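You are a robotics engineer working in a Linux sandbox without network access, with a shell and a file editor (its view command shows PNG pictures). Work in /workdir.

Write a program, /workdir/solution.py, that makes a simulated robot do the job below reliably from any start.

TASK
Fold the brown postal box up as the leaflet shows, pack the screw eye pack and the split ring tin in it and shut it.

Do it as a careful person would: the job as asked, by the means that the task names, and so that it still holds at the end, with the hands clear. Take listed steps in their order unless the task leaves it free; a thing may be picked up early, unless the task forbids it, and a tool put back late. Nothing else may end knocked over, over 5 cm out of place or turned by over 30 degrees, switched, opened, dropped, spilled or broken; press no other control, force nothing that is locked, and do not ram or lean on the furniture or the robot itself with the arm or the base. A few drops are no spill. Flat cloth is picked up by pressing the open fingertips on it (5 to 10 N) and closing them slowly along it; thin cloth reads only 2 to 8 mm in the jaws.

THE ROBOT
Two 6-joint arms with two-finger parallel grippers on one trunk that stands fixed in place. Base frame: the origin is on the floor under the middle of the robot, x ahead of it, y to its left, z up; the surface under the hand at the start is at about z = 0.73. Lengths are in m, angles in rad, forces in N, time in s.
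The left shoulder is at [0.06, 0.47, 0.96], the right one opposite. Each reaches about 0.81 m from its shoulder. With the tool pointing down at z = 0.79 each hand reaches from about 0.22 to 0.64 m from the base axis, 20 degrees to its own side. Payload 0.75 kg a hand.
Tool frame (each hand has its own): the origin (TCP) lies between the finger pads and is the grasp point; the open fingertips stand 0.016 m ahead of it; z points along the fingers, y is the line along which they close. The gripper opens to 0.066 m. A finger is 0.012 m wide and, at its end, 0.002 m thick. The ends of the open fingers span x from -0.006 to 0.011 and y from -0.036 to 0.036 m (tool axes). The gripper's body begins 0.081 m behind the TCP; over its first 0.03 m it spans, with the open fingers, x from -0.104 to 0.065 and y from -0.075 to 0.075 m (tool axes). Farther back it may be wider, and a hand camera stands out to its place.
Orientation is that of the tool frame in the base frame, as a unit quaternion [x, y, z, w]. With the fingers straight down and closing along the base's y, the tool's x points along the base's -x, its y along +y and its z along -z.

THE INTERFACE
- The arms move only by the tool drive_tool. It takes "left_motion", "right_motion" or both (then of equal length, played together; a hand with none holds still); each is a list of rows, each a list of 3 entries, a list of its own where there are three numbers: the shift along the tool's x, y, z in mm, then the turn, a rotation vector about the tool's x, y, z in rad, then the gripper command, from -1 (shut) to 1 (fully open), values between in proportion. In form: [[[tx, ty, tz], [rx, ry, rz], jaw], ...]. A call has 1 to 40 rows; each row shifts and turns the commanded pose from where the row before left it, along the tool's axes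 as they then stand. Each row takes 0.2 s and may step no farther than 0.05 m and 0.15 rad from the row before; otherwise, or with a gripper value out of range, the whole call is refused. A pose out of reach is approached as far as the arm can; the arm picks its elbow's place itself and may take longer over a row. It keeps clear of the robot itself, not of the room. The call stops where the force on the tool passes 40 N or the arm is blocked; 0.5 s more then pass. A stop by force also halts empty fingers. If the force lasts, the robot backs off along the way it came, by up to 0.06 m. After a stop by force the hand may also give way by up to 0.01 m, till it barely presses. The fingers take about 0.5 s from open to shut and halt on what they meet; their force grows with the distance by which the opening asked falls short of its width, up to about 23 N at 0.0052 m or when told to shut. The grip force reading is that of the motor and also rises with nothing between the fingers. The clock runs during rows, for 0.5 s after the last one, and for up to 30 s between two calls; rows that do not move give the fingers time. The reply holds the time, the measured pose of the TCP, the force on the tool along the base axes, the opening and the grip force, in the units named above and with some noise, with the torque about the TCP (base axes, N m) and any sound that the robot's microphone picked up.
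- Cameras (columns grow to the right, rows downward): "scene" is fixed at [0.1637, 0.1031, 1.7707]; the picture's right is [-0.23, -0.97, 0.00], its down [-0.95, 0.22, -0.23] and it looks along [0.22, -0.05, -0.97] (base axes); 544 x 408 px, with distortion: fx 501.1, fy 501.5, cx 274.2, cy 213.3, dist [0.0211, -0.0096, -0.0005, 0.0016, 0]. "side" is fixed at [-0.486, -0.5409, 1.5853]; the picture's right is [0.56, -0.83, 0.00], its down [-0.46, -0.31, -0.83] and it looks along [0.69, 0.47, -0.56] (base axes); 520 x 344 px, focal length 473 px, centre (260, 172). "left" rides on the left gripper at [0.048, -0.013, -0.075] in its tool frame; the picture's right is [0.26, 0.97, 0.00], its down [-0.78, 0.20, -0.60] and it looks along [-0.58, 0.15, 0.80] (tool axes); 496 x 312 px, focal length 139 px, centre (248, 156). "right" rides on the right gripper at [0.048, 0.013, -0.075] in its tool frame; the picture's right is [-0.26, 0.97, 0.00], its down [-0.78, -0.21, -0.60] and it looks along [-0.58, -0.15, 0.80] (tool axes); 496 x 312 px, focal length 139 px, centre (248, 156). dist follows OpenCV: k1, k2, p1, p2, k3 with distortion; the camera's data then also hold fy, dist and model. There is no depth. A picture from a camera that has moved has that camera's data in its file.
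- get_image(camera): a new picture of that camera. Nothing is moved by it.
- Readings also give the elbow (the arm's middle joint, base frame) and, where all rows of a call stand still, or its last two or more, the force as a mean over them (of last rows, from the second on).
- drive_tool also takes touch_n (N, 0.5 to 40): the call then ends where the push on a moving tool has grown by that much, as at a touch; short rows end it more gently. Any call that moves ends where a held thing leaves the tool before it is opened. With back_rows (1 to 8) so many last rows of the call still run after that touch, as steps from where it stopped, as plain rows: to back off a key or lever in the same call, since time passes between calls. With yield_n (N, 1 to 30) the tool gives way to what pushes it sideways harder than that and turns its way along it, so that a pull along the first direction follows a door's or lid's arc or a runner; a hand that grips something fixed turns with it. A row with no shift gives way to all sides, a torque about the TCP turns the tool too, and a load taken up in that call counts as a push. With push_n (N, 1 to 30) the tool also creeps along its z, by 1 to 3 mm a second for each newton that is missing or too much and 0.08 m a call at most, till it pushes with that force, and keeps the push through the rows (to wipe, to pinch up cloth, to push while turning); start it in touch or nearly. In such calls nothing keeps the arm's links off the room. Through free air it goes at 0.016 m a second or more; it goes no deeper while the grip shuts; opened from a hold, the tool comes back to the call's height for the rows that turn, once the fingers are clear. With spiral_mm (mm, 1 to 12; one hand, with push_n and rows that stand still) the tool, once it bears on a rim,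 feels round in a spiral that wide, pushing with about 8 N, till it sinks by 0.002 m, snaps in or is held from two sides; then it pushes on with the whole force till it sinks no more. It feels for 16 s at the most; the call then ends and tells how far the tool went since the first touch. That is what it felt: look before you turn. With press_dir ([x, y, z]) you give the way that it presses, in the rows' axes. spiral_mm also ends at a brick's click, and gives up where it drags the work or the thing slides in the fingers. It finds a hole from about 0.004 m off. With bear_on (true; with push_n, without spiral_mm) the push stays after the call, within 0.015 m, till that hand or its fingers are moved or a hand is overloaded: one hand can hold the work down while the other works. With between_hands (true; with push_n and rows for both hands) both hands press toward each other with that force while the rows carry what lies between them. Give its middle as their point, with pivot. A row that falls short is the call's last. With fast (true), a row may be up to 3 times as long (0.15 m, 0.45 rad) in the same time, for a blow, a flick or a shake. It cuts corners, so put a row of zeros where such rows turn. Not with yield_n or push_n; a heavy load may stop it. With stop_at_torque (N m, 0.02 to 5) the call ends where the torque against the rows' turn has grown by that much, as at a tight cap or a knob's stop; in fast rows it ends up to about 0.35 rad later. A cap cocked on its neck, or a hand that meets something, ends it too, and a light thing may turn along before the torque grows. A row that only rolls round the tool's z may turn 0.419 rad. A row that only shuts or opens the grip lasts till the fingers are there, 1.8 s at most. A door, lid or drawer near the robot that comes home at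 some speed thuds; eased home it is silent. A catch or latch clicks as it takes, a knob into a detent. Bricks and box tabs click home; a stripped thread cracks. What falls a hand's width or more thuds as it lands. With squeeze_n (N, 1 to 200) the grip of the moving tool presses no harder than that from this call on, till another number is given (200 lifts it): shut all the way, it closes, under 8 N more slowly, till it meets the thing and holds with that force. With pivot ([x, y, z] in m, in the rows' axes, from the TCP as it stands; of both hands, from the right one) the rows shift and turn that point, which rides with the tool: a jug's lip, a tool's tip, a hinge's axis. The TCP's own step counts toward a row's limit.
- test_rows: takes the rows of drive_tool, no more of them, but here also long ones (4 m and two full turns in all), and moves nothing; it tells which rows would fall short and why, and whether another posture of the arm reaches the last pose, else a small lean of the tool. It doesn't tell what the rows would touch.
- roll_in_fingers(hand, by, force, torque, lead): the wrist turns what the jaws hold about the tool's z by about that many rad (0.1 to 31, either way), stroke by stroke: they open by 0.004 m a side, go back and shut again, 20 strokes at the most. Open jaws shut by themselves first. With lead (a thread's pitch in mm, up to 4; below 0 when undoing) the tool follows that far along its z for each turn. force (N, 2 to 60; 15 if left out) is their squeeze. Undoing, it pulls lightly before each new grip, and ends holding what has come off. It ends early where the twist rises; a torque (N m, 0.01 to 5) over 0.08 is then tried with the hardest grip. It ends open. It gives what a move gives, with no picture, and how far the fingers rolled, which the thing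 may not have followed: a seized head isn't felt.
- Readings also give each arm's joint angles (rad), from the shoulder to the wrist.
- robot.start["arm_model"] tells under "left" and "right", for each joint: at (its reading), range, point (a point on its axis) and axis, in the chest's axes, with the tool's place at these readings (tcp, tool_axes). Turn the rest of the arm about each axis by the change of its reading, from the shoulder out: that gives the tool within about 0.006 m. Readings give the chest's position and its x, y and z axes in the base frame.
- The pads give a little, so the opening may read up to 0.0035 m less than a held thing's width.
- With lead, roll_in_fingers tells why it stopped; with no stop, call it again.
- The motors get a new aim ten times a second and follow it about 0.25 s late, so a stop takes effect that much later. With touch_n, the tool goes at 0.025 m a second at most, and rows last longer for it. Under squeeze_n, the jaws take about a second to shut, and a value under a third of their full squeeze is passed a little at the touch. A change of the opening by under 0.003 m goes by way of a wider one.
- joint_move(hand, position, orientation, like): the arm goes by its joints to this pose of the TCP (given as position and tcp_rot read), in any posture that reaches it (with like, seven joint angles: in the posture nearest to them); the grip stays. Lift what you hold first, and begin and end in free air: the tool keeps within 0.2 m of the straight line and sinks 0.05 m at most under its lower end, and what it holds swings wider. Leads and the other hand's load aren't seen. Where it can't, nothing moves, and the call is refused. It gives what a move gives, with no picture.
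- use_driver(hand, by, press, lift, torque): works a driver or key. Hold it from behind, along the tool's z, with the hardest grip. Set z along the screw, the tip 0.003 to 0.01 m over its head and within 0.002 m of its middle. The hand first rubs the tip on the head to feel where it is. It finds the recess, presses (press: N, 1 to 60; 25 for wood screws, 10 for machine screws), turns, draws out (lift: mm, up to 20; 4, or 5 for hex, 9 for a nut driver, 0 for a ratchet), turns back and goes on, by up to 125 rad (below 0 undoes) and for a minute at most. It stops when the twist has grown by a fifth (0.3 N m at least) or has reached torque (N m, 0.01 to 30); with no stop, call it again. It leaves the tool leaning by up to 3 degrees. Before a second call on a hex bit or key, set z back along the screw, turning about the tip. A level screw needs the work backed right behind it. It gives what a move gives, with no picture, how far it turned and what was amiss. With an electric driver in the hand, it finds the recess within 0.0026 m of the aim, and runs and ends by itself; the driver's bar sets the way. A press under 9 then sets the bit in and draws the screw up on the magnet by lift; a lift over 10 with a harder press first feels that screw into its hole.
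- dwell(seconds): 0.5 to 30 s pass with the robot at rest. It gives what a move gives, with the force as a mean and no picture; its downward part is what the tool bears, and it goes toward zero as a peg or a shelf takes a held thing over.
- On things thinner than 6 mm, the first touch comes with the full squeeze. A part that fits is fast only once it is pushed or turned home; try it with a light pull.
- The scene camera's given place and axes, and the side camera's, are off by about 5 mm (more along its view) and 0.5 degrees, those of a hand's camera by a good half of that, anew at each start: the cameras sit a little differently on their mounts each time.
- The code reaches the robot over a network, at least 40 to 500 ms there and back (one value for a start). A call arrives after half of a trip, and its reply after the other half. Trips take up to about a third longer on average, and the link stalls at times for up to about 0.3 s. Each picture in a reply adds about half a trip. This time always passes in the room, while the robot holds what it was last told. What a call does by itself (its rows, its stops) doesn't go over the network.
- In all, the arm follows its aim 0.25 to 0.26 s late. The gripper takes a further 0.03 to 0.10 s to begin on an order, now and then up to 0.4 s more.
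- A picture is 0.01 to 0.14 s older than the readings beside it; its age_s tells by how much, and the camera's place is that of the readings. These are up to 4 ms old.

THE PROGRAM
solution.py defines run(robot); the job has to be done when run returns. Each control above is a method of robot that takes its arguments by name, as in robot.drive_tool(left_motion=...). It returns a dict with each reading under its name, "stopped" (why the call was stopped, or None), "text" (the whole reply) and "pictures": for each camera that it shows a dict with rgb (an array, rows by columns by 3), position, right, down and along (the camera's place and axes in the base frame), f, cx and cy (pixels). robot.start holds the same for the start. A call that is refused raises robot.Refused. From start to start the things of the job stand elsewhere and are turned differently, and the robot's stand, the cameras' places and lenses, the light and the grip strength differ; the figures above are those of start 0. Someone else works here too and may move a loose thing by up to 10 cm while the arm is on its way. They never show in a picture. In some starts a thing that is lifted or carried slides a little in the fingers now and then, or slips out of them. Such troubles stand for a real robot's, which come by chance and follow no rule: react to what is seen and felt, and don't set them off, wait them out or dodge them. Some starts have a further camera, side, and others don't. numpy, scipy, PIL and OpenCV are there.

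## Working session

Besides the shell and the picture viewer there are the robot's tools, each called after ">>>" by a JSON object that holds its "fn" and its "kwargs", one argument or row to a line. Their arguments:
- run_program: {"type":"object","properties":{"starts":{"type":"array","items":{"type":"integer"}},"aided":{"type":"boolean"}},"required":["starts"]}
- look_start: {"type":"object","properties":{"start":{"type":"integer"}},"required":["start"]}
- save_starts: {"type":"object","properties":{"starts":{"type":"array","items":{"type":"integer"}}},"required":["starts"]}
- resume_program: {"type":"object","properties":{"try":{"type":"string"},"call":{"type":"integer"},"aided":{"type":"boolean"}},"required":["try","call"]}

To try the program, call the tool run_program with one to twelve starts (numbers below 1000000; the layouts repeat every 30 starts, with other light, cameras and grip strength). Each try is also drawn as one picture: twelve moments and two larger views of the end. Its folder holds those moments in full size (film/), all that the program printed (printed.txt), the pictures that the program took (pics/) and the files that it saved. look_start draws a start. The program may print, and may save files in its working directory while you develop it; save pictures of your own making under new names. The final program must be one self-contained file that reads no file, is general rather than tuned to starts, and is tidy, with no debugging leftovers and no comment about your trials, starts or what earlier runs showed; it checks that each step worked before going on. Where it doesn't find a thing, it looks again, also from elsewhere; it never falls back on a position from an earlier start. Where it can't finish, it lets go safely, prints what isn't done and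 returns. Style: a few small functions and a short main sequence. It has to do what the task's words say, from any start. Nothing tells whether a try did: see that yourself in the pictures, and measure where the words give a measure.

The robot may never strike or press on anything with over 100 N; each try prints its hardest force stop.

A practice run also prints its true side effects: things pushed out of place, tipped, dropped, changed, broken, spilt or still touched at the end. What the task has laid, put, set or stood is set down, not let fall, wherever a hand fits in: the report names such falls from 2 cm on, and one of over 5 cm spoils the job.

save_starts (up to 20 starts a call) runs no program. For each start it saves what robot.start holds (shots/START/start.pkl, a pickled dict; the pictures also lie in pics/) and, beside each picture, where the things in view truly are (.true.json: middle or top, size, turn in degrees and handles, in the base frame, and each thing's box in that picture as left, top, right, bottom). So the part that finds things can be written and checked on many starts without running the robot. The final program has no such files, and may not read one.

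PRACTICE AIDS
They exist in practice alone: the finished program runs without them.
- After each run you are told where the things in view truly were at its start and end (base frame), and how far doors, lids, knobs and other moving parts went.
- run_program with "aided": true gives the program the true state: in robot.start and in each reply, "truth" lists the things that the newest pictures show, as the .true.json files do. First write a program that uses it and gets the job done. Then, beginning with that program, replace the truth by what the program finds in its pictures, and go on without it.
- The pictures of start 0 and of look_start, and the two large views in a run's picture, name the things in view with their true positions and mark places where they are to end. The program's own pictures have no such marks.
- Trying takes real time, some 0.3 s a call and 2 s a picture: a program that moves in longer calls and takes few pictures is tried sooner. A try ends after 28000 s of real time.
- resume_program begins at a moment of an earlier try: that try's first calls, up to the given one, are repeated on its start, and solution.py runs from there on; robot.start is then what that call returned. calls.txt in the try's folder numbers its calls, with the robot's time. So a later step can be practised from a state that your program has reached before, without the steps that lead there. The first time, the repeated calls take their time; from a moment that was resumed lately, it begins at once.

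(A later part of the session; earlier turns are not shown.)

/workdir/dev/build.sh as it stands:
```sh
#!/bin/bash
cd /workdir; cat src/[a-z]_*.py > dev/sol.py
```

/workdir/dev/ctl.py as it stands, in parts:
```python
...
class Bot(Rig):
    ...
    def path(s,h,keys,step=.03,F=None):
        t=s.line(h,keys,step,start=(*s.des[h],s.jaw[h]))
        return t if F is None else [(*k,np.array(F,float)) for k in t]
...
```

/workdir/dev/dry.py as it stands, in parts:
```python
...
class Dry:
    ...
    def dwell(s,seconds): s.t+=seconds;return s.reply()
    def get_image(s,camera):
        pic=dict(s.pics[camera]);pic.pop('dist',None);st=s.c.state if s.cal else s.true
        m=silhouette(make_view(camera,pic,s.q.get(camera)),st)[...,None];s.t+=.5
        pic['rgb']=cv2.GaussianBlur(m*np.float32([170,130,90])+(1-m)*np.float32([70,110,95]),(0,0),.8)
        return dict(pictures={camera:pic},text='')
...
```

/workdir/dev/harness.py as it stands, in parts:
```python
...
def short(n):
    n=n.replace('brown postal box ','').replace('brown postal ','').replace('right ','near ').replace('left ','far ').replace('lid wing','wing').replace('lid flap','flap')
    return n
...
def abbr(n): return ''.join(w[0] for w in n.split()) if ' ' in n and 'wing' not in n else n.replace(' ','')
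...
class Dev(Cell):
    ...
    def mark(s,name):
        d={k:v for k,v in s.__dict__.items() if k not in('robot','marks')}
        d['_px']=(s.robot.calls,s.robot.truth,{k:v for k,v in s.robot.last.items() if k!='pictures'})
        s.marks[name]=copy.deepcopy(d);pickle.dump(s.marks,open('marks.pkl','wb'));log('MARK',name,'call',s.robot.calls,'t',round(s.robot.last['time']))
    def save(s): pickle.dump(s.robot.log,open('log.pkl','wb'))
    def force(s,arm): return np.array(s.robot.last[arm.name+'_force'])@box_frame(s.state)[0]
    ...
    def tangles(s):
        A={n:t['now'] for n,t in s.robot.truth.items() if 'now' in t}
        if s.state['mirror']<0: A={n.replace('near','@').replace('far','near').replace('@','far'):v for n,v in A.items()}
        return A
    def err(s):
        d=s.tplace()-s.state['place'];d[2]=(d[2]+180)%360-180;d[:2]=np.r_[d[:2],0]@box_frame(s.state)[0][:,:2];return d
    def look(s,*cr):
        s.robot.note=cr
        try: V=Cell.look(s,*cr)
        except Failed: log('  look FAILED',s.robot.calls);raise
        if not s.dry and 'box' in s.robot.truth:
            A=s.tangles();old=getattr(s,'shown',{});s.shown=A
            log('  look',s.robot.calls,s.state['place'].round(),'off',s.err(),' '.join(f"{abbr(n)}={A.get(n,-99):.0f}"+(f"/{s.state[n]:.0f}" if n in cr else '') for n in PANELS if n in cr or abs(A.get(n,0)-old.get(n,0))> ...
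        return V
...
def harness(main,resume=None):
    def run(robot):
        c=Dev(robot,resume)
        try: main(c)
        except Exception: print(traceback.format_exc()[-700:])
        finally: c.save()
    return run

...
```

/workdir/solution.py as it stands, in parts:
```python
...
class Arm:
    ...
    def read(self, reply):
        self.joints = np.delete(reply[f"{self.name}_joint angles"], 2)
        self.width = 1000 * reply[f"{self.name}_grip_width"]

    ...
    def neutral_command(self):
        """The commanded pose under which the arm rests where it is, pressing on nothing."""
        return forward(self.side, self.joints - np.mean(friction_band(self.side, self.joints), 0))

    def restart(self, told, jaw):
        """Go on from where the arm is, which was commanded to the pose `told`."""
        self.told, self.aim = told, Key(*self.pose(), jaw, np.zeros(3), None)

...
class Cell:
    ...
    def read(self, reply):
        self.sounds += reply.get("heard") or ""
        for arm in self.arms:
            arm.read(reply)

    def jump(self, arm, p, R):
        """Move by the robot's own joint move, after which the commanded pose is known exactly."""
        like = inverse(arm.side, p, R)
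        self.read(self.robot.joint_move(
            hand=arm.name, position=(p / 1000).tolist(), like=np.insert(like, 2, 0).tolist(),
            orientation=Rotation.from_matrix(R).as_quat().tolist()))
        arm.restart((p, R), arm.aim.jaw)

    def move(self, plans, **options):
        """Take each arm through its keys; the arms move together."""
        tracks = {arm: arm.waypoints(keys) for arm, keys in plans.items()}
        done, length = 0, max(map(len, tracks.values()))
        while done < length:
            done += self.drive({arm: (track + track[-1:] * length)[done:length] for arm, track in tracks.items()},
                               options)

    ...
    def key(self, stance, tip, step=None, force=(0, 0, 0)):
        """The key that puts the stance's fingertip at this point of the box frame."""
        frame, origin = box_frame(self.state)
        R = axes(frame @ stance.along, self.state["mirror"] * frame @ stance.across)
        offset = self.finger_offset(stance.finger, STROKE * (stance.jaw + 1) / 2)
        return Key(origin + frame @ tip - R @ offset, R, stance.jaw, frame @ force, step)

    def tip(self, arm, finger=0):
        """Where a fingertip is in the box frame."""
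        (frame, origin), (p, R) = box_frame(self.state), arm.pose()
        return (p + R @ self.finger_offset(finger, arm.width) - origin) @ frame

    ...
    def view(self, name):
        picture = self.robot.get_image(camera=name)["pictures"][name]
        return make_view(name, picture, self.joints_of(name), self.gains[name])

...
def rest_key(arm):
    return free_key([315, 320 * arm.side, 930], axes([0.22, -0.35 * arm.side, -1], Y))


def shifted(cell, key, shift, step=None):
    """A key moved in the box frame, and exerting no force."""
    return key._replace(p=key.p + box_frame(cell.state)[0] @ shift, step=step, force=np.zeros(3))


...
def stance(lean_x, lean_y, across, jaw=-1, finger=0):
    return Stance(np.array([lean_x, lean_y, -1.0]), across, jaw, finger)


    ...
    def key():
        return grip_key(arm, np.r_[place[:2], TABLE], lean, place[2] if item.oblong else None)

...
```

```bash
cd /workdir && cat dev/dry.py; cat dev/rec.py | head -60; python3 dev/dry.py 21 2>&1 | tail -40
```

```text
# kinematics-only stand-in for the robot: catches unreachable poses, typos and clashes before a real try
import sys,os; sys.path.insert(0,'/workdir/dev'); os.system('/workdir/dev/build.sh')
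import harness,pickle,json,traceback
from sol import *
from scipy.spatial import cKDTree
def boxpts(x0,x1,y0,y1,z0,z1,d=8):
    g=np.stack(np.meshgrid(*[np.linspace(a,b,max(2,int((b-a)/d)+1)) for a,b in((x0,x1),(y0,y1),(z0,z1))]),-1).reshape(-1,3)
    return g[(np.isclose(g,[x0,y0,z0])|np.isclose(g,[x1,y1,z1])).any(1)]
BODY=np.vstack([boxpts(-22,22,-80,80,-108,-75),boxpts(25,65,-25,25,-100,-72),boxpts(-105,-60,-22,22,-127,-85),boxpts(-60,30,-30,30,-200,-108)])
def fingers(w):
    P=[]
    for z,x0,x1,t in [(z,*[np.interp(z,[-75,-50,-35,16],v) for v in([-25,-25,-19,-2],[28,28,19,8],[24,24,21,2])]) for z in np.arange(-74,17,5.)]:
        for s in(1,-1): P+=[[x,s*(w/2+y),z] for x,y in[(x,0) for x in np.linspace(x0,x1,5)]+[(x,t) for x in np.linspace(x0*.5,x1,4)]]
    return np.array(P)
def surface(state):
    out={}
    for n,(R,t) in panel_poses(state).items():
        r=PANELS[n].rim;c=r.mean(0);out[n]=np.vstack([c+(r-c)*k+[0,0,1.5] for k in np.arange(.1,1.01,.1)])@R.T+t
    return out
class Dry:
    Refused=RuntimeError
    def __init__(s,start):
        s.start=pickle.load(open(f'/workdir/shots/{start}/start.pkl','rb'));s.t=0;s.pics=s.start['pictures'];s.warn={};s.told=None
        tr=json.load(open(f'/workdir/shots/{start}/pics/000_scene.true.json'));s.tr=tr if isinstance(tr,list) else tr.get('things',tr)
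        b=[t for t in s.tr if t['name']=='brown postal box'][0];s.true=new_state();s.true['place']=np.r_[np.array(b['centre'][:2])*1000,b['yaw']];s.start['truth']=s.tr
    def attach(s,c):
        s.c=c;s.q={a.name:a.joints if a.joints is not None else np.delete(s.start[a.name+'_joint angles'],2) for a in c.arms}
        s.told={a.name:a.told for a in c.arms};s.j={a.name:a.aim.jaw if a.aim else 1 for a in c.arms};s.cal=bool(c.state['place'].any())
    def reply(s):
        r=dict(stopped=None,text='',time=s.t,pictures={},heard='click')
        for h in SIDE:
            p,R=forward(SIDE[h],s.q[h]);r.update({h+'_position':p/1000,h+'_tcp_rot':Rotation.from_matrix(R).as_quat(),h+'_joint angles':np.insert(s.q[h],2,0),h+'_grip_width':.033*(s.j[h]+1),h+'_force':[0,0,0],h+'_grasp_force':0})
        return r
    def note(s,kind,v,lim):
        if v<lim:
            fr=[f for f in traceback.extract_stack() if f.name not in('move','call','drive_tool','note','check','<module>','run')]
            k=('/'.join(f'{f.name}:{f.lineno}' for f in fr[-2:]),kind);s.warn[k]=min(s.warn.get(k,1e9),v)
    def check(s,moving,surf):
        P={}
        for a in s.c.arms:
            h=a.name;p,R,pts,_=chain(a.side,s.q[h]+a.offsets());f=fingers(33*(s.j[h]+1));L=np.vstack([BODY,f]);W=L@R.T+p
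            arm=np.linspace(pts[2],pts[3],12);P[h]=(W,arm)
            if h not in moving: continue
            far=W[L[:,2]<-12]
            s.note(h+' table',far[:,2].min()-TABLE,6)
            s.note(h+' plate',np.maximum(W[:,0]-165,np.maximum(W[:,2]-835,800-W[:,2])).min(),24)
            s.note(h+' leaflet',(550+(W[:,2]-TABLE)*.6-W[:,0]).min(),0)
            s.note(h+' q5x100',100*abs(s.q[h][4]),22);s.note(h+' limit',100*min((s.q[h]-LIMITS[0]).min(),(LIMITS[1]-s.q[h]).min()),8)
            for n,t in surf.items(): s.note(h+' '+n,t.query(far,distance_upper_bound=10)[0].min(),4)
        (A,a),(B,b)=P.values();tb=cKDTree(B)
        s.note('hands',min(tb.query(A,distance_upper_bound=40)[0].min(),tb.query(a)[0].min()-35,cKDTree(A).query(b)[0].min()-35),18)
    def drive_tool(s,**k):
        M={h:k[h+'_motion'] for h in SIDE if h+'_motion' in k};n=len(next(iter(M.values())));assert all(len(m)==n for m in M.values()) and 1<=n<=40
        surf={n:cKDTree(p) for n,p in surface(s.c.state).items() if p[:,2].max()>TABLE+8}
        for i in range(n):
            for h,m in M.items():
                t,v,j=m[i];assert np.linalg.norm(t)<=50 and np.linalg.norm(v)<=.15 and abs(j)<=1,(t,v,j)
                p,R=s.told[h];s.told[h]=(p+R@t,R@rot(v));s.j[h]=j
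                try: q=inverse(SIDE[h],*s.told[h])
                except Failed: s.note(h+' UNREACHABLE',0,1);continue
                s.note(h+' jointjump',-100*abs(q-s.q[h]).max(),-35)
                s.q[h]=q+np.clip(s.q[h]-q,*friction_band(SIDE[h],q))
            s.check(M,surf)
        s.t+=.9+.2*n;return s.reply()
    def joint_move(s,hand,position,orientation,like=None):
        s.told[hand]=(1000*np.array(position),Rotation.from_quat(orientation).as_matrix());s.q[hand]=inverse(SIDE[hand],*s.told[hand]);s.t+=3;return s.reply()
    def dwell(s,seconds): s.t+=seconds;return s.reply()
    def get_image(s,camera):
        pic=dict(s.pics[camera]);pic.pop('dist',None);st=s.c.state if s.cal else s.true
        m=silhouette(make_view(camera,pic,s.q.get(camera)),st)[...,None];s.t+=.5
        pic['rgb']=cv2.GaussianBlur(m*np.float32([170,130,90])+(1-m)*np.float32([70,110,95]),(0,0),.8)
        return dict(pictures={camera:pic},text='')
if __name__=='__main__':
    d=Dry(int(sys.argv[1]) if len(sys.argv)>1 else 21);harness.Dev.dry=True
    import sol;sol.give=lambda *a:np.zeros(6)
    def mark(s,n): d.cal=True
    sol.holds=lambda *a:True;sol.find_table_edge=lambda *a:float(os.environ.get('EDGE',0))
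    where={t['name']:np.r_[np.array(t['centre'][:2])*1000,t['yaw']] for cam in('scene','left','right') for t in json.load(open(f'/workdir/shots/{sys.argv[1]}/pics/000_{cam}.true.json'))['things'] if 'yaw' in t and 'centre' in t}
    sol.PACK=sol.PACK._replace(find=lambda v,s:(1,where['screw eye pack']));sol.TIN=sol.TIN._replace(find=lambda v,s:(1,where['split ring tin']))
    _carry=sol.carry
    def carry(c,item,place,goal,h,line=None): _carry(c,item,place,goal,h,line);where[item.name]=np.r_[goal[:2],line if line is not None else 0]
    sol.carry=carry
    harness.Dev.mark=mark;harness.Dev.save=lambda s:None
    os.makedirs('/tmp/dry',exist_ok=True);os.chdir('/tmp/dry')
    import runpy,io,contextlib
    b=io.StringIO();g=runpy.run_path('/workdir/solution.py')
    try:
        with contextlib.redirect_stdout(b): g['run'](d)
        print('dry ok',round(d.t),'s')
        if 'Failed' in b.getvalue() or 'TROUBLE' in b.getvalue() or 'Error' in b.getvalue() or len(sys.argv)>2: print(b.getvalue()[-1500:])
    except Exception: print(b.getvalue()[-400:]);print(traceback.format_exc()[-1100:])
    by={}
    for (w,k),v in d.warn.items(): by.setdefault(w,[]).append(f'{k} {v:.0f}')
    for w,v in by.items(): print(' ',w,'; '.join(v))
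# record the keys of a routine, and search the other hand's holding stance against them
import sys; sys.path.insert(0,'/workdir/dev')
from stage import *
class Rec(Cell):
    def __init__(s,pl,A): Cell.__init__(s,None);s.state['place']=np.array(pl,float);s.state.update(A);s.K=[]
    def move(s,plans,**o):
        for a,k in plans.items(): s.K+=k;a.aim=k[-1];a.width=33*(k[-1].jaw+1);a.joints=inverse(a.side,k[-1].p,k[-1].R)
    def peak(s,a): pass
def worst(arm,K,W):
    ms=[margins(arm,k,None,W) for k in K]
    return None if None in ms else {k:min(m[k] for m in ms) for k in ms[0]}
def search_hold(c,arm,K,lo,hi,W,n=1500,show=3,seed=0):
    other=c.front if arm is c.back else c.back
    K=list({tuple(k.p.round()):k for k in K}.values())
    T=cKDTree(np.vstack([cloud(other,k) for k in K[::2]]));rng=np.random.default_rng(seed);out=[];lo,hi=np.array(lo,float),np.array(hi,float);q=np.array([5,5,.1,.1,15])
    for i in range(n):
        v=rng.uniform(lo,hi) if i<n//2 or not out else np.clip(out[rng.integers(min(5,len(out)))][1]+rng.normal(size=5)*q*1.3,lo,hi)
        v=np.round(v/q)*q
        if any((o[1]==v).all() for o in out[:30]): continue
        st=stance(v[2],v[3],V(v[4]));m=margins(arm,c.key(st,np.r_[v[:2],5]),T,W)
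        if m and margins(arm,c.key(st,np.r_[v[:2],115])): out.append((min(m.values()),v,m));out.sort(key=lambda o:-o[0])
    for o in out[:show]: print('    ',o[1],fmt(o[2]))

 line 1411, in run
    complete(cell, step)
    ~~~~~~~~^^^^^^^^^^^^
  File "/workdir/solution.py", line 1400, in complete
    trouble = attempt(cell, step)
  File "/workdir/solution.py", line 1387, in attempt
    step.act(cell)
    ~~~~~~~~^^^^^^
  File "/workdir/solution.py", line 1224, in get_ready
    cell.jump(arm, *rest_key(arm)[:2])
    ~~~~~~~~~^^^^^^^^^^^^^^^^^^^^^^^^^
  File "/workdir/solution.py", line 614, in jump
    self.read(self.robot.joint_move(
              ~~~~~~~~~~~~~~~~~~~~~^
        hand=arm.name, position=(p / 1000).tolist(), like=np.insert(like, 2, 0).tolist(),
        ^^^^^^^^^^^^^^^^^^^^^^^^^^^^^^^^^^^^^^^^^^^^^^^^^^^^^^^^^^^^^^^^^^^^^^^^^^^^^^^^^
        orientation=Rotation.from_matrix(R).as_quat().tolist()))
        ^^^^^^^^^^^^^^^^^^^^^^^^^^^^^^^^^^^^^^^^^^^^^^^^^^^^^^^
  File "/workdir/dev/dry.py", line 66, in joint_move
    s.told[hand]=(1000*np.array(position),Rotation.from_quat(orientation).as_matrix());s.q[hand]=inverse(SIDE[hand],*s.told[hand]);s.t+=3;return s.reply()
    ~~~~~~^^^^^^
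TypeError: 'NoneType' object does not support item assignment
```

```bash
cd /workdir && python3 - <<'E'
import pickle
from PIL import Image,ImageDraw
import numpy as np
L={e['call']:e for e in pickle.load(open('runs/074_start125/log.pkl','rb'))}
ims=[]
for c in (247,249,251):
    e=L[c];im=Image.fromarray(np.uint8(e['r']['pictures']['scene']['rgb'])).crop((220,130,420,300)).resize((800,680),Image.LANCZOS);ims.append(im)
M=Image.new('RGB',(1600,680));M.paste(ims[0],(0,0));M.paste(ims[1],(800,0));M.save('tmp/m.png')
E
```

```text
(no output)
```

View /workdir/tmp/m.png

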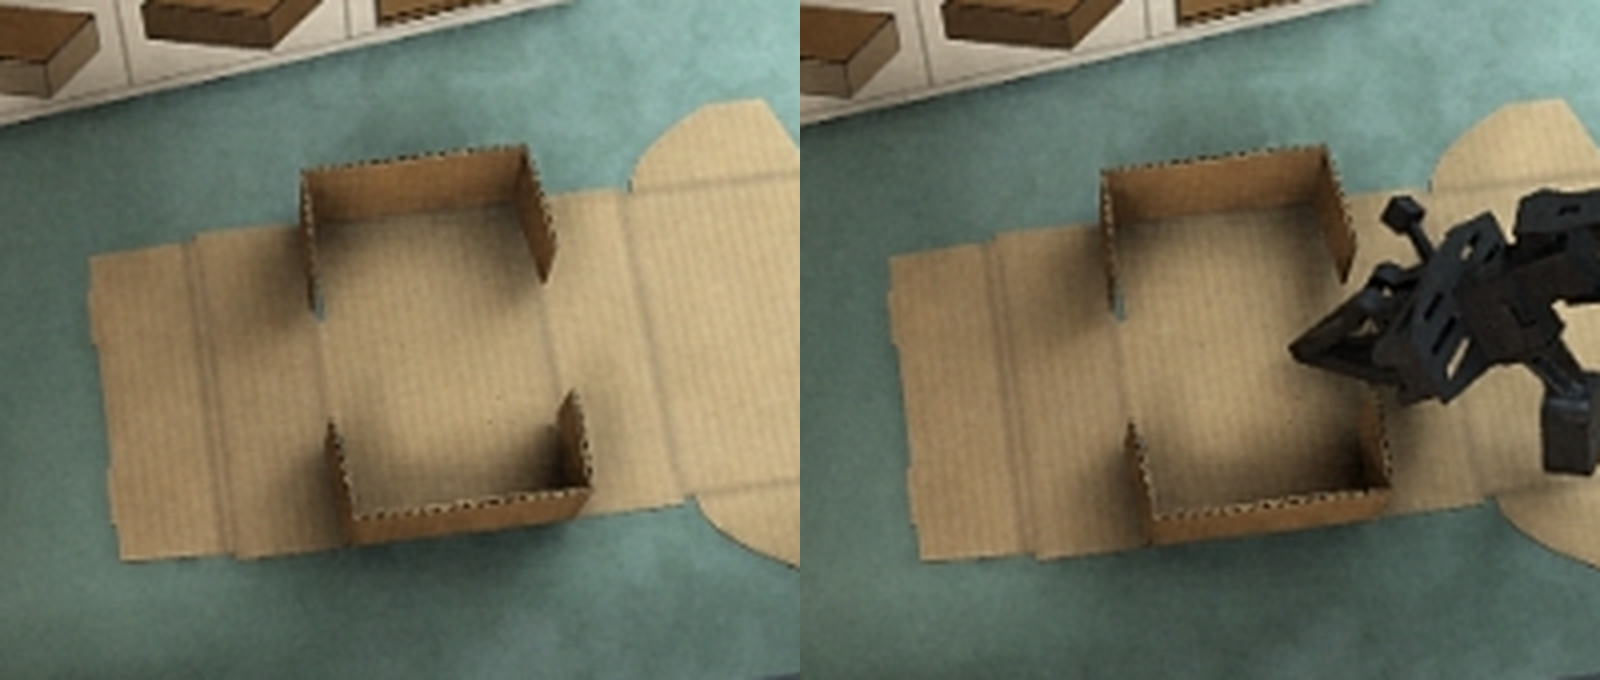

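```bash
cd /workdir && cat src/b_vision.py; sed -n 186,231p runs/072_start125/calls.txt | tr '\n' ';'
```

```text
# ------------------------------------------------------------------------------ the pictures
# The state is a dict: "place" (x, y, turn) and "mirror" of the box, each crease's angle under its
# panel's name, "scene" (that camera's shift and turn) and, for each hand, the errors of its six
# joint readings followed by the shift and turn of its camera on the mount.

View = namedtuple("View", "name rgb cardness focal centre origin axes joints")
Edges = namedtuple("Edges", "view owners points normals pixels")
ARM_SPREAD = np.array([0.03, 0.02, 0.02, 0.06, 0.06, 0.06, 2, 2, 3, 0.005, 0.005, 0.005])
SCENE_SPREAD = np.array([4, 4, 8, 0.008, 0.008, 0.008])
CARD_TINT = np.array([0.17, 0, -0.31])  # logarithms of the card's red, green and blue over its green
FINGER = np.array([(19.08, 53.52, -35), (7.88, 33.33, 16.42), (-1.72, 32.86, 15.16),
                   (-18.65, 37.25, -35)])


def make_view(name, picture, joints=None, gains=1):
    """An undistorted picture with its camera; a hand camera's place is in the tool frame."""
    rgb, focal = np.float32(np.multiply(picture["rgb"], gains)), picture["f"]
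    if "dist" in picture:
        lens = [np.array([[focal, 0, picture["cx"]], [0, fy, picture["cy"]], [0, 0, 1]])
                for fy in (picture["fy"], focal)]
        rgb = cv2.undistort(rgb, lens[0], np.array(picture["dist"], float), None, lens[1])
    if name in SIDE:
        origin = np.array([48.0, -13 * SIDE[name], -75])
        frame = axes([-0.577, 0.153 * SIDE[name], 0.802], [0.2565 * SIDE[name], 0.9665, 0])
        frame = np.column_stack([frame[:, 1], -frame[:, 0], frame[:, 2]])
    else:
        origin = 1000 * np.array(picture["position"])
        frame = np.column_stack([picture[k] for k in ("right", "down", "along")])
    cardness = np.clip((redness(rgb) - 0.03) * 10, -1, 1) * (rgb.max(-1) > 45)
    centre = np.array([picture["cx"], picture["cy"]]) - 0.5
    return View(name, rgb, cardness, focal, centre, origin, frame, joints)


def redness(rgb):
    """Above zero on brown card, below zero on the green table."""
    return (rgb[..., 0] - rgb[..., 1]) / (rgb.max(-1) + 10)


def tool_pose(view, state):
    return forward(SIDE[view.name], view.joints + state[view.name][:6])


def camera(view, state):
    error = state[view.name][-6:]
    origin, frame = view.origin + error[:3], rot(error[3:]) @ view.axes
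    if view.name in SIDE:
        p, R = tool_pose(view, state)
        return p + R @ origin, R @ frame
    return origin, frame


def project(view, state, points):
    """Pixels of these points; those behind the camera go far off the picture."""
    origin, frame = camera(view, state)
    d = (points - origin) @ frame
    return view.centre + view.focal * d[..., :2] / np.maximum(d[..., 2:], 2)


def sample(image, pixels, outside=0.0):
    at = [pixels[..., 1], pixels[..., 0]]
    if image.ndim == 3:
        return np.stack([sample(layer, pixels, outside) for layer in np.moveaxis(image, 2, 0)], -1)
    return map_coordinates(image, at, order=1, cval=outside)


RIM = np.vstack([part.rim for part in PANELS.values()])
RIM_NORMALS = np.vstack([part.normals for part in PANELS.values()])
RIM_OWNERS = np.repeat(np.arange(len(PANELS)), [len(part.rim) for part in PANELS.values()])


def placed(poses, owners, points):
    """Points of the flat blank, moved along with the panels that own them."""
    R, t = (np.array(part)[owners] for part in zip(*poses.values()))
    return np.einsum("nij,...nj->...ni", R, points) + t


def silhouette(view, state):
    """The pixels that the box would cover."""
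    mask = np.zeros(view.cardness.shape, np.float32)
    faces = placed(panel_poses(state), RIM_OWNERS, np.stack([RIM, RIM + CARD * Z]))
    pixels = np.round(16 * project(view, state, faces)).astype(np.int32)
    for owner in range(len(PANELS)):
        hull = cv2.convexHull(pixels[:, RIM_OWNERS == owner].reshape(-1, 2))
        cv2.fillConvexPoly(mask, hull, 1.0, shift=4)
    return mask


def overlap(views, state):
    """How well the box as believed covers card and spares the table, in pixels."""
    return sum(float((silhouette(view, state) * view.cardness).sum()) for view in views)


def choose(views, state, options):
    """Adopt whichever of these changes to the state fits the pictures best."""
    state.update(max(options, key=lambda option: overlap(views, {**state, **option})))


def find_steps(view, level, pixels, normals, reach):
    """Where `level` falls most steeply along each normal, and the colours before and after."""
    along = np.arange(-reach - 3, reach + 3.1, 0.5)
    colours = sample(view.rgb, pixels[:, None] + normals[:, None] * along[:, None])
    values, rows = level(colours), np.arange(len(pixels))[:, None]
    best = (values[:, 4:-8] - values[:, 8:-4]).argmax(1)
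    window = best[:, None] + np.arange(13)
    values, colours = values[rows, window], colours[rows, window]
    share = np.clip((values - values[:, -1:]) / (values[:, :1] - values[:, -1:] + 1e-6), 0, 1)
    offset = along[best] + 0.5 * (share.sum(1) - 0.5)
    return pixels + normals * offset[:, None], colours[:, 0], colours[:, -1]


def picture_normals(view, state, points, tangents, outward):
    """Pixels of edge points, and the edges' normals in the picture on the outward side."""
    pixels = project(view, state, points)
    run = project(view, state, tangents) - pixels
    normals = run[..., ::-1] * [1, -1] / (np.linalg.norm(run, axis=-1, keepdims=True) + 1e-9)
    sign = np.sign(((project(view, state, outward) - pixels) * normals).sum(-1, keepdims=True))
    return pixels, normals * sign


def card_edges(view, state, reach):
    """Points of the box's outline, matched with steps from card to table in the picture."""
    poses = panel_poses(state)
    pixels, normals = picture_normals(view, state, *placed(poses, RIM_OWNERS, np.stack(
        [RIM, RIM + np.cross(Z, RIM_NORMALS), RIM + RIM_NORMALS])))
    upper = project(view, state, placed(poses, RIM_OWNERS, RIM + CARD * Z))
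    raised = ((upper - pixels) * normals).sum(1, keepdims=True) > 0
    pixels, points = np.where(raised, upper, pixels), RIM + raised * CARD * Z
    free = sample(silhouette(view, state), pixels + 3 * normals, 1.0) == 0
    found, inside, outside = find_steps(view, lambda c: c[..., 0] - c[..., 1], pixels, normals, reach)
    good = (free & (redness(inside) > 0.07) & (redness(outside) < 0.02) & (inside.max(1) > 40)
            & (redness(inside) - redness(outside) > 0.15) & (outside.max(1) > 0.35 * inside.max(1)))
    return Edges(view, RIM_OWNERS[good], points[good], normals[good], found[good])


def finger_edges(view, state, reach):
    """Points of the open fingers' outline, matched with steps from dark to bright."""
    spans = ((0.2, 0.92, 14), (0.25, 0.75, 5), (0.06, 0.8, 14))
    rows = [(m * (a + t * (b - a)), m * (b - a) / 100, m * (a + t * (b - a) - FINGER.mean(0)) / 100)
            for m in ([1, 1, 1], [1, -1, 1])
            for a, b, span in zip(FINGER, FINGER[1:], spans) for t in np.linspace(*span)]
    points, tangents, outward = np.moveaxis(rows, 1, 0)
    p, R = tool_pose(view, state)
    pixels, normals = picture_normals(
        view, state, *(p + np.stack([points, points + tangents, points + outward]) @ R.T))
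    found, inside, outside = find_steps(view, lambda c: -c.mean(-1), pixels, normals, reach)
    good = outside.mean(1) > 1.6 * inside.mean(1) + 8
    return Edges(view, None, points[good], normals[good], found[good])


def misfit(matches, state):
    """Distances, in pixels, between the edges as believed and as seen."""
    poses, errors = panel_poses(state), []
    for view, owners, points, normals, pixels in matches:
        if owners is None:
            p, R = tool_pose(view, state)
            points, weight = p + points @ R.T, 2
        else:
            points, weight = placed(poses, owners, points), 1
        errors.append(weight * ((project(view, state, points) - pixels) * normals).sum(1))
    return np.concatenate(errors)


def fit(views, state, spreads, prior=None, reaches=(8, 4, 2), finders=(card_edges,)):
    """Adjust the named parts of the state to the edges seen; returns how many edge points agree."""
    prior = {**state, **(prior or {})}
    mean = np.hstack([prior[name] for name in spreads])
    spread = np.hstack(list(spreads.values()))
    cuts = np.cumsum([np.size(value) for value in spreads.values()])[:-1]

    def unpack(x):
        parts = np.split(mean + x * spread, cuts)
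        return {name: part if len(part) > 1 else part[0] for name, part in zip(spreads, parts)}

    def residuals(x):
        errors = misfit(matches, {**state, **unpack(x)}) / scale
        return np.r_[np.sign(errors) * np.sqrt(np.log1p(errors ** 2)), x]

    x = (np.hstack([state[name] for name in spreads]) - mean) / spread
    for reach in reaches:
        matches = [find(view, state, reach) for view in views for find in finders
                   if find is card_edges or view.name in SIDE]
        scale = max(0.6, reach / 4)
        x = least_squares(residuals, x, max_nfev=12, ftol=1e-4).x
        state.update(unpack(x))
    return int((abs(misfit(matches, state)) < 1).sum())


CELL = 3.0
GRID = np.stack(np.meshgrid(np.arange(90, 780, CELL), np.arange(-660, 660, CELL)), -1)
IN_REACH = ((GRID[..., 0] > 220) & (abs(GRID[..., 1]) < 620)
            & (np.linalg.norm(abs(GRID) - shoulder(1)[:2], axis=-1) < 690))


def from_above(view, state, image, height, outside=0.0):
    """A picture's values on the grid of the table, for things of this height."""
    points = np.dstack([GRID, np.full(GRID.shape[:2], TABLE + height)])
    return sample(image, project(view, state, points), outside)


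def white_balance(view):
    """Gains that give the card, the redder of the two colours before the robot, its usual tint."""
    colours = from_above(view, new_state(), view.rgb, 0)[(abs(GRID - [410, 0]) < [130, 500]).all(-1)]
    colours = colours[colours.max(1) > 45] + 1
    tints = np.log(colours / colours[:, 1:2])
    card = tints[:, 0] > np.percentile(tints[:, 0], [10, 90]).mean()
    return np.exp(np.clip(CARD_TINT - np.median(tints[card], 0), -0.16, 0.16))


def stencil(outlines, turn, margin=0):
    """Grid weights that average over these outlines, less the average over a band round them."""
    half = int((max(np.linalg.norm(o, axis=1).max() for o in outlines) + margin) / CELL) + 2
    inside = np.zeros((2 * half + 1,) * 2, np.float32)
    for outline in outlines:
        cells = np.array(outline)[:, :2] @ rot(np.radians(turn) * Z)[:2, :2].T / CELL + half
        cv2.fillPoly(inside, [np.round(16 * cells).astype(np.int32)], 1.0, shift=4)
    width = 2 * int(margin / CELL) + 1
    band = cv2.dilate(inside, cv2.getStructuringElement(cv2.MORPH_ELLIPSE, (width, width))) - inside
    return inside / inside.sum() - band / max(band.sum(), 1)


def sweep(evidence, weights):
    return cv2.filter2D(evidence, -1, weights, borderType=cv2.BORDER_CONSTANT)


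def best_match(scores_at, turns):
    """The highest score over the grid and these turns, and its place (x, y, turn)."""
    turn = max(turns, key=lambda turn: scores_at(turn)[IN_REACH].max())
    scores = scores_at(turn) * IN_REACH
    near = np.linalg.norm(GRID - GRID[np.unravel_index(scores.argmax(), scores.shape)], axis=-1) < 10
    weights = np.maximum(scores[near] - 0.9 * scores.max(), 1e-9)
    return scores.max(), np.r_[np.average(GRID[near], 0, weights), turn]


def new_state():
    state = {name: 0.0 for name, part in PANELS.items() if part.parent}
    state.update(place=np.zeros(3), mirror=1, scene=np.zeros(6), left=np.zeros(12), right=np.zeros(12))
    return state


def find_blank(views, state):
    """Search the whole table for the flat blank; returns how many edge points agree."""
    evidence = sum(from_above(view, state, view.cardness, CARD) for view in views) / len(views)
    outlines = [part.rim for part in PANELS.values()]
    _, state["place"] = best_match(lambda turn: sweep(evidence, stencil(outlines, turn, 20)), range(0, 360, 4))
    state["mirror"] = 1 if polar(state["place"][2])[0] < 0 else -1
    return fit(views, state, {"place": [20, 20, 5]})


def find_table_edge(view, state):
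    """The x of the table's near edge, a step too sharp for a shadow; 0 if it is nowhere near the work."""
    colours = np.log(from_above(view, state, view.rgb, 0)[abs(GRID[:, 0, 1]) < 400] + 10)
    steps, x = colours[:, 3:] - colours[:, :-3], GRID[0, 5:-4, 0] - CELL / 2
    sharp = np.maximum(abs(steps[:, 3:-3]) - abs(steps[:, 6:] + steps[:, :-6]) / 2, 0)
    strength = np.median(np.linalg.norm(sharp, axis=-1), 0) * (x > 220) * (x < 300)
    return x[strength.argmax()] if strength.max() > 0.23 else 0


def find_tin(view, state):
    """Score and place of the tin: a disc that is redder or pinker than all round it."""
    red, green, blue = np.moveaxis(view.rgb, 2, 0)
    pinkness = np.clip((red + blue - 2 * green) / (view.rgb.max(-1) + 30), -0.1, 0.3) / 0.4
    evidence = from_above(view, state, pinkness, 9)
    disc = 26 * np.array([polar(angle) for angle in range(0, 360, 15)])
    return best_match(lambda turn: sweep(evidence, stencil([disc], turn, 12)), [0])


def find_pack(view, state):
    """Score and place of the pack: an orange stripe along one edge of a dark oblong, less the print."""
    yellowness = (view.rgb[..., 1] - view.rgb[..., 2]) / (view.rgb.max(-1) + 10)
    orange = np.clip(np.minimum(6 * (redness(view.rgb) - 0.22), 12 * (yellowness - 0.05)), 0, 1)
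    orange, dark = (cv2.morphologyEx(from_above(view, state, image, 17), cv2.MORPH_CLOSE, np.ones((3, 3)))
                    for image in (orange, -np.log(view.rgb.mean(-1) + 10)))

    def scores_at(turn):
        stripe, body, *sides = (stencil([strip(y0, 41, y1, 41)], turn)
                                for y0, y1 in ((-22, -13), (-7, 22), (-40, -28), (32, 44)))
        striped = sweep(orange, stripe) - np.maximum(sweep(orange, body), sweep(orange, sides[0]))
        darker = sweep(dark, body) - np.maximum(*(sweep(dark, side) for side in sides))
        return striped * np.clip(4 * darker, 0, 1)

    return best_match(scores_at, range(0, 360, 4))


def climb(views, state, steps):
    """Shift and turn the box as believed for as long as it covers more card."""
    moves = np.vstack([np.zeros(3), np.diag([1, 1, 0.3]), -np.diag([1, 1, 0.3])])
    for step in steps:
        before = None
        while before is None or (before != state["place"]).any():
            before = state["place"]
            choose(views, state, [{"place": before + step * move} for move in moves])


def observe(views, state, creases=()):
    """Update the box's place and these creases, which may fall short; returns how many edge points agree."""
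    trials = [dict(state), dict(state)]
    climb(views, trials[1], (48, 24, 12))
    for trial in trials * 2:
        for name in creases:
            trial[name] = max(np.linspace(state[name], 0, 16), key=lambda angle: (
                overlap(views, {**trial, name: angle}) + 3 * angle))
        climb(views, trial, (6,))
    choose(views, state, trials)
    low = {name: 6 for name in creases if state[name] < 70}
    return fit(views, state, {"place": [10, 10, 3], **low}, reaches=(10, 5, 3, 2))


def search_round(views, state):
    """Look for the box all round the place where it was."""
    options = []
    for shift in np.ndindex(3, 3, 3):
        trial = {**state, "place": state["place"] + (np.array(shift) - 1) * [80, 80, 25]}
        climb(views, trial, (24, 12))
        options.append({"place": trial["place"]})
    choose(views, state, options)


186 356.4 s drive_tool;187 359.1 s drive_tool;188 362.7 s drive_tool;189 363.6 s joint_move;190 367.9 s drive_tool;191 368.8 s joint_move;192 368.9 s get_image;193 369.1 s get_image;194 369.3 s get_image;195 377.1 s drive_tool;196 384.1 s drive_tool;197 386.1 s drive_tool;198 388.2 s drive_tool;199 390.2 s drive_tool;200 392.2 s drive_tool;201 394.7 s drive_tool;202 399.3 s drive_tool;203 401.4 s drive_tool;204 403.4 s drive_tool;205 405.4 s drive_tool;206 407.4 s drive_tool;207 409.9 s drive_tool;208 415.3 s drive_tool;209 417.4 s drive_tool;210 419.4 s drive_tool;211 421.5 s drive_tool;212 423.5 s drive_tool;213 426.0 s drive_tool;214 430.7 s drive_tool;215 432.7 s drive_tool;216 434.7 s drive_tool;217 436.8 s drive_tool;218 438.8 s drive_tool;219 441.2 s drive_tool;220 448.5 s drive_tool;221 454.5 s drive_tool;222 455.9 s drive_tool;223 458.4 s drive_tool;224 462.8 s drive_tool;225 463.7 s joint_move;226 466.5 s drive_tool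;227 467.3 s joint_move;228 467.4 s get_image;229 467.7 s get_image;230 467.9 s get_image;231 476.7 s drive_tool;
```

```bash
cd /workdir && cat > dev/t125.py <<'E'
import sys; sys.path.insert(0,'/workdir/dev')
from harness import *
def peek(robot):
    T={}
    for cam in('scene','side','left','right'):
        for t in robot.get_image(camera=cam).get('truth',[]): T[short(t['name'])]=t
    r=robot.dwell(seconds=.5)
    print({abbr(n):round(t['now'],1) for n,t in T.items() if 'now' in t},T['box']['centre'],T['box']['yaw'])
    print({k:r[k] for k in('left_position','left_tcp_rot','left_force','right_position','right_force')})
run=peek
E
cp dev/t125.py solution.py
```

```text
(no output)
```

>>> {"fn": "resume_program", "kwargs": {
  "try": "072_start125",
  "call": 221,
  "aided": true
}}

```text
start 125: the program ran to its end; ended at 456 s after 5 calls; force stops 0; side effects: post box is still touched; picture: runs/075_start125/film.png
truly, at the start (base frame, m): brown postal box middle [0.357, 0.07, 0.731], turned 168.0 degrees; screw eye pack middle [0.509, 0.51, 0.738], turned 95.0 degrees; brown postal box inside top [0.357, 0.068, 0.733], turned 168.0 degrees; split ring tin middle [0.528, -0.2, 0.738], turned -164.0 degrees; brown postal box inner wall middle [0.39, 0.228, 0.731], turned to -0.0 degrees (shut 90.0, open 0.0); brown postal box wall top middle [0.384, 0.196, 0.731], turned to -0.0 degrees (shut 90.0, open 0.0); brown postal box lid middle [0.319, -0.114, 0.731], turned to -0.0 degrees (shut 90.0, open 0.0); brown postal box back wall middle [0.338, -0.025, 0.731], turned to -0.0 degrees (shut 90.0, open 0.0); brown postal box front wall middle [0.377, 0.164, 0.731], turned to -0.0 degrees (shut 90.0, open 0.0); brown postal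 box left lid wing middle [0.43, -0.14, 0.731], turned to 0.0 degrees (shut 90.0, open 0.0); brown postal box left back ear middle [0.462, -0.047, 0.731], turned to 0.0 degrees (shut 90.0, open 0.0); brown postal box lid flap middle [0.301, -0.198, 0.731], turned to -0.0 degrees (shut 90.0, open 0.0); brown postal box right lid wing middle [0.207, -0.094, 0.731], turned to 0.0 degrees (shut 90.0, open 0.0); brown postal box left front ear middle [0.499, 0.134, 0.731], turned to -0.0 degrees (shut 90.0, open 0.0); brown postal box right back ear middle [0.215, 0.005, 0.731], turned to 0.0 degrees (shut 90.0, open 0.0); brown postal box right front ear middle [0.253, 0.186, 0.731], turned to -0.0 degrees (shut 90.0, open 0.0)
truly, at the end (base frame, m): brown postal box middle [0.39, 0.02, 0.731], turned 178.0 degrees; screw eye pack middle [0.509, 0.51, 0.738], turned 95.0 degrees; brown postal box inside top [0.39, 0.018, 0.733], turned 178.0 degrees; split ring tin middle [0.417, -0.481, 0.738], turned 164.0 degrees; brown postal box back wall middle [0.386, -0.076, 0.731], turned to 0.1 degrees (shut 90.0, open 0.0); brown postal box right back ear middle [0.321, -0.042, 0.76], turned to 87.2 degrees (shut 90.0, open 0.0); brown postal box left back ear middle [0.459, -0.049, 0.765], turned to 84.6 degrees (shut 90.0, open 0.0); brown postal box left side middle [0.491, 0.016, 0.761], turned to 81.3 degrees (shut 90.0, open 0.0); brown postal box left front ear middle [0.464, 0.082, 0.765], turned to 87.9 degrees (shut 90.0, open 0.0); brown postal box right side middle [0.294, 0.023, 0.761], turned to 91.4 degrees (shut 90.0, open 0.0); brown postal box lid middle [0.383, -0.167, 0.732], turned to -0.1 degrees (shut 90.0, open 0.0); brown postal box right front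 ear middle [0.326, 0.087, 0.76], turned to 86.4 degrees (shut 90.0, open 0.0); brown postal box front wall middle [0.393, 0.116, 0.732], turned to 0.0 degrees (shut 90.0, open 0.0); postal box leaflet middle [0.686, 0.106, 0.863], turned -86.0 degrees; brown postal box right lid wing middle [0.269, -0.166, 0.732], turned to 0.2 degrees (shut 90.0, open 0.0); brown postal box left lid wing middle [0.497, -0.174, 0.732], turned to 0.1 degrees (shut 90.0, open 0.0)
truly, parts that move: brown postal box inner wall turns from 90 (shut) to 0 (open) degrees: -0 at the start, -0 to 0.2 on the way, 0.1 at the end; brown postal box wall top turns from 90 (shut) to 0 (open) degrees: -0 at the start, -0.1 to 0.5 on the way, -0.1 at the end; brown postal box lid turns from 90 (shut) to 0 (open) degrees: -0 at the start, -0.3 to -0 on the way, -0.1 at the end; brown postal box back wall turns from 90 (shut) to 0 (open) degrees: -0 at the start, -0 to 0.2 on the way, 0.1 at the end; brown postal box front wall turns from 90 (shut) to 0 (open) degrees: -0 at the start, -0.1 to 0.8 on the way, 0 at the end; brown postal box left lid wing turns from 90 (shut) to 0 (open) degrees: 0 at the start, 0 to 0.2 on the way, 0.1 at the end; brown postal box left back ear turns from 90 (shut) to 0 (open) degrees: 0 at the start, -35.9 to 152.4 on the way, 84.6 at the end; brown postal box lid flap turns from 90 (shut) to 0 (open) degrees: -0 at the start, -0 to 0.2 on the way, 0.2 at the end
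{'bw': 0.1, 'nbe': 87.2, 'fbe': 84.6, 'fs': 81.3, 'ffe': 87.9, 'ns': 91.4, 'lid': -0.1, 'nfe': 86.4, 'fw': 0.0, 'nearwing': 0.2, 'farwing': 0.1} [0.39, 0.02, 0.731] 178.0
{'left_position': [0.5192, 0.0577, 0.8468], 'left_tcp_rot': [0.01, 0.984, -0.177, -0.011], 'left_force': [-1.8, 0.6, -5.2], 'right_position': [0.3938, -0.0378, 0.751], 'right_force': [2.8, -0.7, 15.3]}
```

>>> {"fn": "resume_program", "kwargs": {
  "try": "072_start125",
  "call": 219,
  "aided": true
}}

```text
start 125: the program ran to its end; ended at 443 s after 5 calls; force stops 0; side effects: post box is still touched; picture: runs/076_start125/film.png
truly, at the start (base frame, m): brown postal box middle [0.357, 0.07, 0.731], turned 168.0 degrees; screw eye pack middle [0.509, 0.51, 0.738], turned 95.0 degrees; brown postal box inside top [0.357, 0.068, 0.733], turned 168.0 degrees; split ring tin middle [0.528, -0.2, 0.738], turned -164.0 degrees; brown postal box inner wall middle [0.39, 0.228, 0.731], turned to -0.0 degrees (shut 90.0, open 0.0); brown postal box wall top middle [0.384, 0.196, 0.731], turned to -0.0 degrees (shut 90.0, open 0.0); brown postal box lid middle [0.319, -0.114, 0.731], turned to -0.0 degrees (shut 90.0, open 0.0); brown postal box back wall middle [0.338, -0.025, 0.731], turned to -0.0 degrees (shut 90.0, open 0.0); brown postal box front wall middle [0.377, 0.164, 0.731], turned to -0.0 degrees (shut 90.0, open 0.0); brown postal box left lid wing middle [0.43, -0.14, 0.731], turned to 0.0 degrees (shut 90.0, open 0.0); brown postal box left back ear middle [0.462, -0.047, 0.731], turned to 0.0 degrees (shut 90.0, open 0.0); brown postal box lid flap middle [0.301, -0.198, 0.731], turned to -0.0 degrees (shut 90.0, open 0.0); brown postal box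 right lid wing middle [0.207, -0.094, 0.731], turned to 0.0 degrees (shut 90.0, open 0.0); brown postal box left front ear middle [0.499, 0.134, 0.731], turned to -0.0 degrees (shut 90.0, open 0.0); brown postal box right back ear middle [0.215, 0.005, 0.731], turned to 0.0 degrees (shut 90.0, open 0.0); brown postal box right front ear middle [0.253, 0.186, 0.731], turned to -0.0 degrees (shut 90.0, open 0.0)
truly, at the end (base frame, m): brown postal box middle [0.389, 0.02, 0.731], turned 178.0 degrees; screw eye pack middle [0.509, 0.51, 0.738], turned 95.0 degrees; brown postal box inside top [0.389, 0.019, 0.733], turned 178.0 degrees; split ring tin middle [0.417, -0.481, 0.738], turned 164.0 degrees; brown postal box back wall middle [0.386, -0.076, 0.731], turned to 0.1 degrees (shut 90.0, open 0.0); brown postal box left front ear middle [0.464, 0.082, 0.766], turned to 87.9 degrees (shut 90.0, open 0.0); brown postal box right back ear middle [0.315, -0.042, 0.765], turned to 87.3 degrees (shut 90.0, open 0.0); brown postal box left back ear middle [0.46, -0.048, 0.766], turned to 84.6 degrees (shut 90.0, open 0.0); brown postal box right side middle [0.288, 0.023, 0.761], turned to 80.9 degrees (shut 90.0, open 0.0); brown postal box left side middle [0.491, 0.017, 0.761], turned to 79.6 degrees (shut 90.0, open 0.0); brown postal box front wall middle [0.392, 0.117, 0.732], turned to 0.0 degrees (shut 90.0, open 0.0); brown postal box lid middle [0.383, -0.167, 0.732], turned to -0.1 degrees (shut 90.0, open 0.0); brown postal box wall top middle [0.393, 0.149, 0.732], turned to -0.1 degrees (shut 90.0, open 0.0); brown postal box right front ear middle [0.319, 0.088, 0.765], turned to 86.4 degrees (shut 90.0, open 0.0); brown postal box inner wall middle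 [0.394, 0.182, 0.732], turned to 0.1 degrees (shut 90.0, open 0.0); brown postal box right lid wing middle [0.269, -0.166, 0.732], turned to 0.2 degrees (shut 90.0, open 0.0)
truly, parts that move: brown postal box inner wall turns from 90 (shut) to 0 (open) degrees: -0 at the start, -0 to 0.2 on the way, 0.1 at the end; brown postal box wall top turns from 90 (shut) to 0 (open) degrees: -0 at the start, -0.1 to 0.5 on the way, -0.1 at the end; brown postal box lid turns from 90 (shut) to 0 (open) degrees: -0 at the start, -0.3 to -0 on the way, -0.1 at the end; brown postal box back wall turns from 90 (shut) to 0 (open) degrees: -0 at the start, -0 to 0.2 on the way, 0.1 at the end; brown postal box front wall turns from 90 (shut) to 0 (open) degrees: -0 at the start, -0.1 to 0.8 on the way, 0 at the end; brown postal box left lid wing turns from 90 (shut) to 0 (open) degrees: 0 at the start, 0 to 0.2 on the way, 0.1 at the end; brown postal box left back ear turns from 90 (shut) to 0 (open) degrees: 0 at the start, -35.9 to 152.4 on the way, 84.6 at the end; brown postal box lid flap turns from 90 (shut) to 0 (open) degrees: -0 at the start, -0 to 0.2 on the way, 0.2 at the end
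{'bw': 0.1, 'ffe': 87.9, 'nbe': 87.3, 'fbe': 84.6, 'ns': 80.9, 'fs': 79.6, 'fw': 0.0, 'lid': -0.1, 'wt': -0.1, 'nfe': 86.4, 'iw': 0.1, 'nearwing': 0.2} [0.389, 0.02, 0.731] 178.0
{'left_position': [0.492, 0.1184, 0.8331], 'left_tcp_rot': [0.69, -0.683, 0.17, 0.167], 'left_force': [0.0, -1.0, -5.6], 'right_position': [0.3933, -0.0375, 0.751], 'right_force': [1.1, -1.4, 14.0]}
```

```bash
cd /workdir && cat > dev/t125.py <<'E'
import sys; sys.path.insert(0,'/workdir/dev')
from harness import *
def A(c,*names):
    c.view('scene');c.view('side') if 0 else 0
    a={abbr(n):v for n,v in c.tangles().items()};return ' '.join(f'{n}={a.get(n,-99):.1f}' for n in names)
def main(c):
    c.read(c.robot.start)
    F,B=c.front,c.back
    B.restart(B.neutral_command(),-1);B.aim=B.aim._replace(force=-22*Z)
    F.restart(F.neutral_command(),.5)
    k=F.aim;c.jump(F,k.p+30*Z,k.R)
    c.move({F:[rest_key(F)]});c.jump(F,*F.told)
    print('old',c.state['place']);c.look();print(c.state['place'],c.err());c.mark('sq')
    arm=F
    for side in (1,-1):
        touch = c.key(stance(0, 0.3, -Y), [101 * side, -35, 48], 5, -3.5 * side * X)
        c.move({arm: [shifted(c, touch, [25 * side, 0, 45]), shifted(c, touch, 25 * side * X, 20)]})
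        print(side,'out',c.tip(arm),A(c,'ns','fs'))
        c.move({arm:[shifted(c, touch, 0 * X, 6), *[touch] * 5]})
        print(side,'in',c.tip(arm),c.force(arm),A(c,'ns','fs'),c.err())
        c.move({arm:[shifted(c, touch, 17 * side * X, 8), shifted(c, touch, [17 * side, 0, 45], 20)]})
        print(side,'off',c.tip(arm),A(c,'ns','fs'),c.err())
    c.mark('sq2')
run=harness(main,('073_start125',6))
E
cp dev/t125.py solution.py
```

```text
(no output)
```

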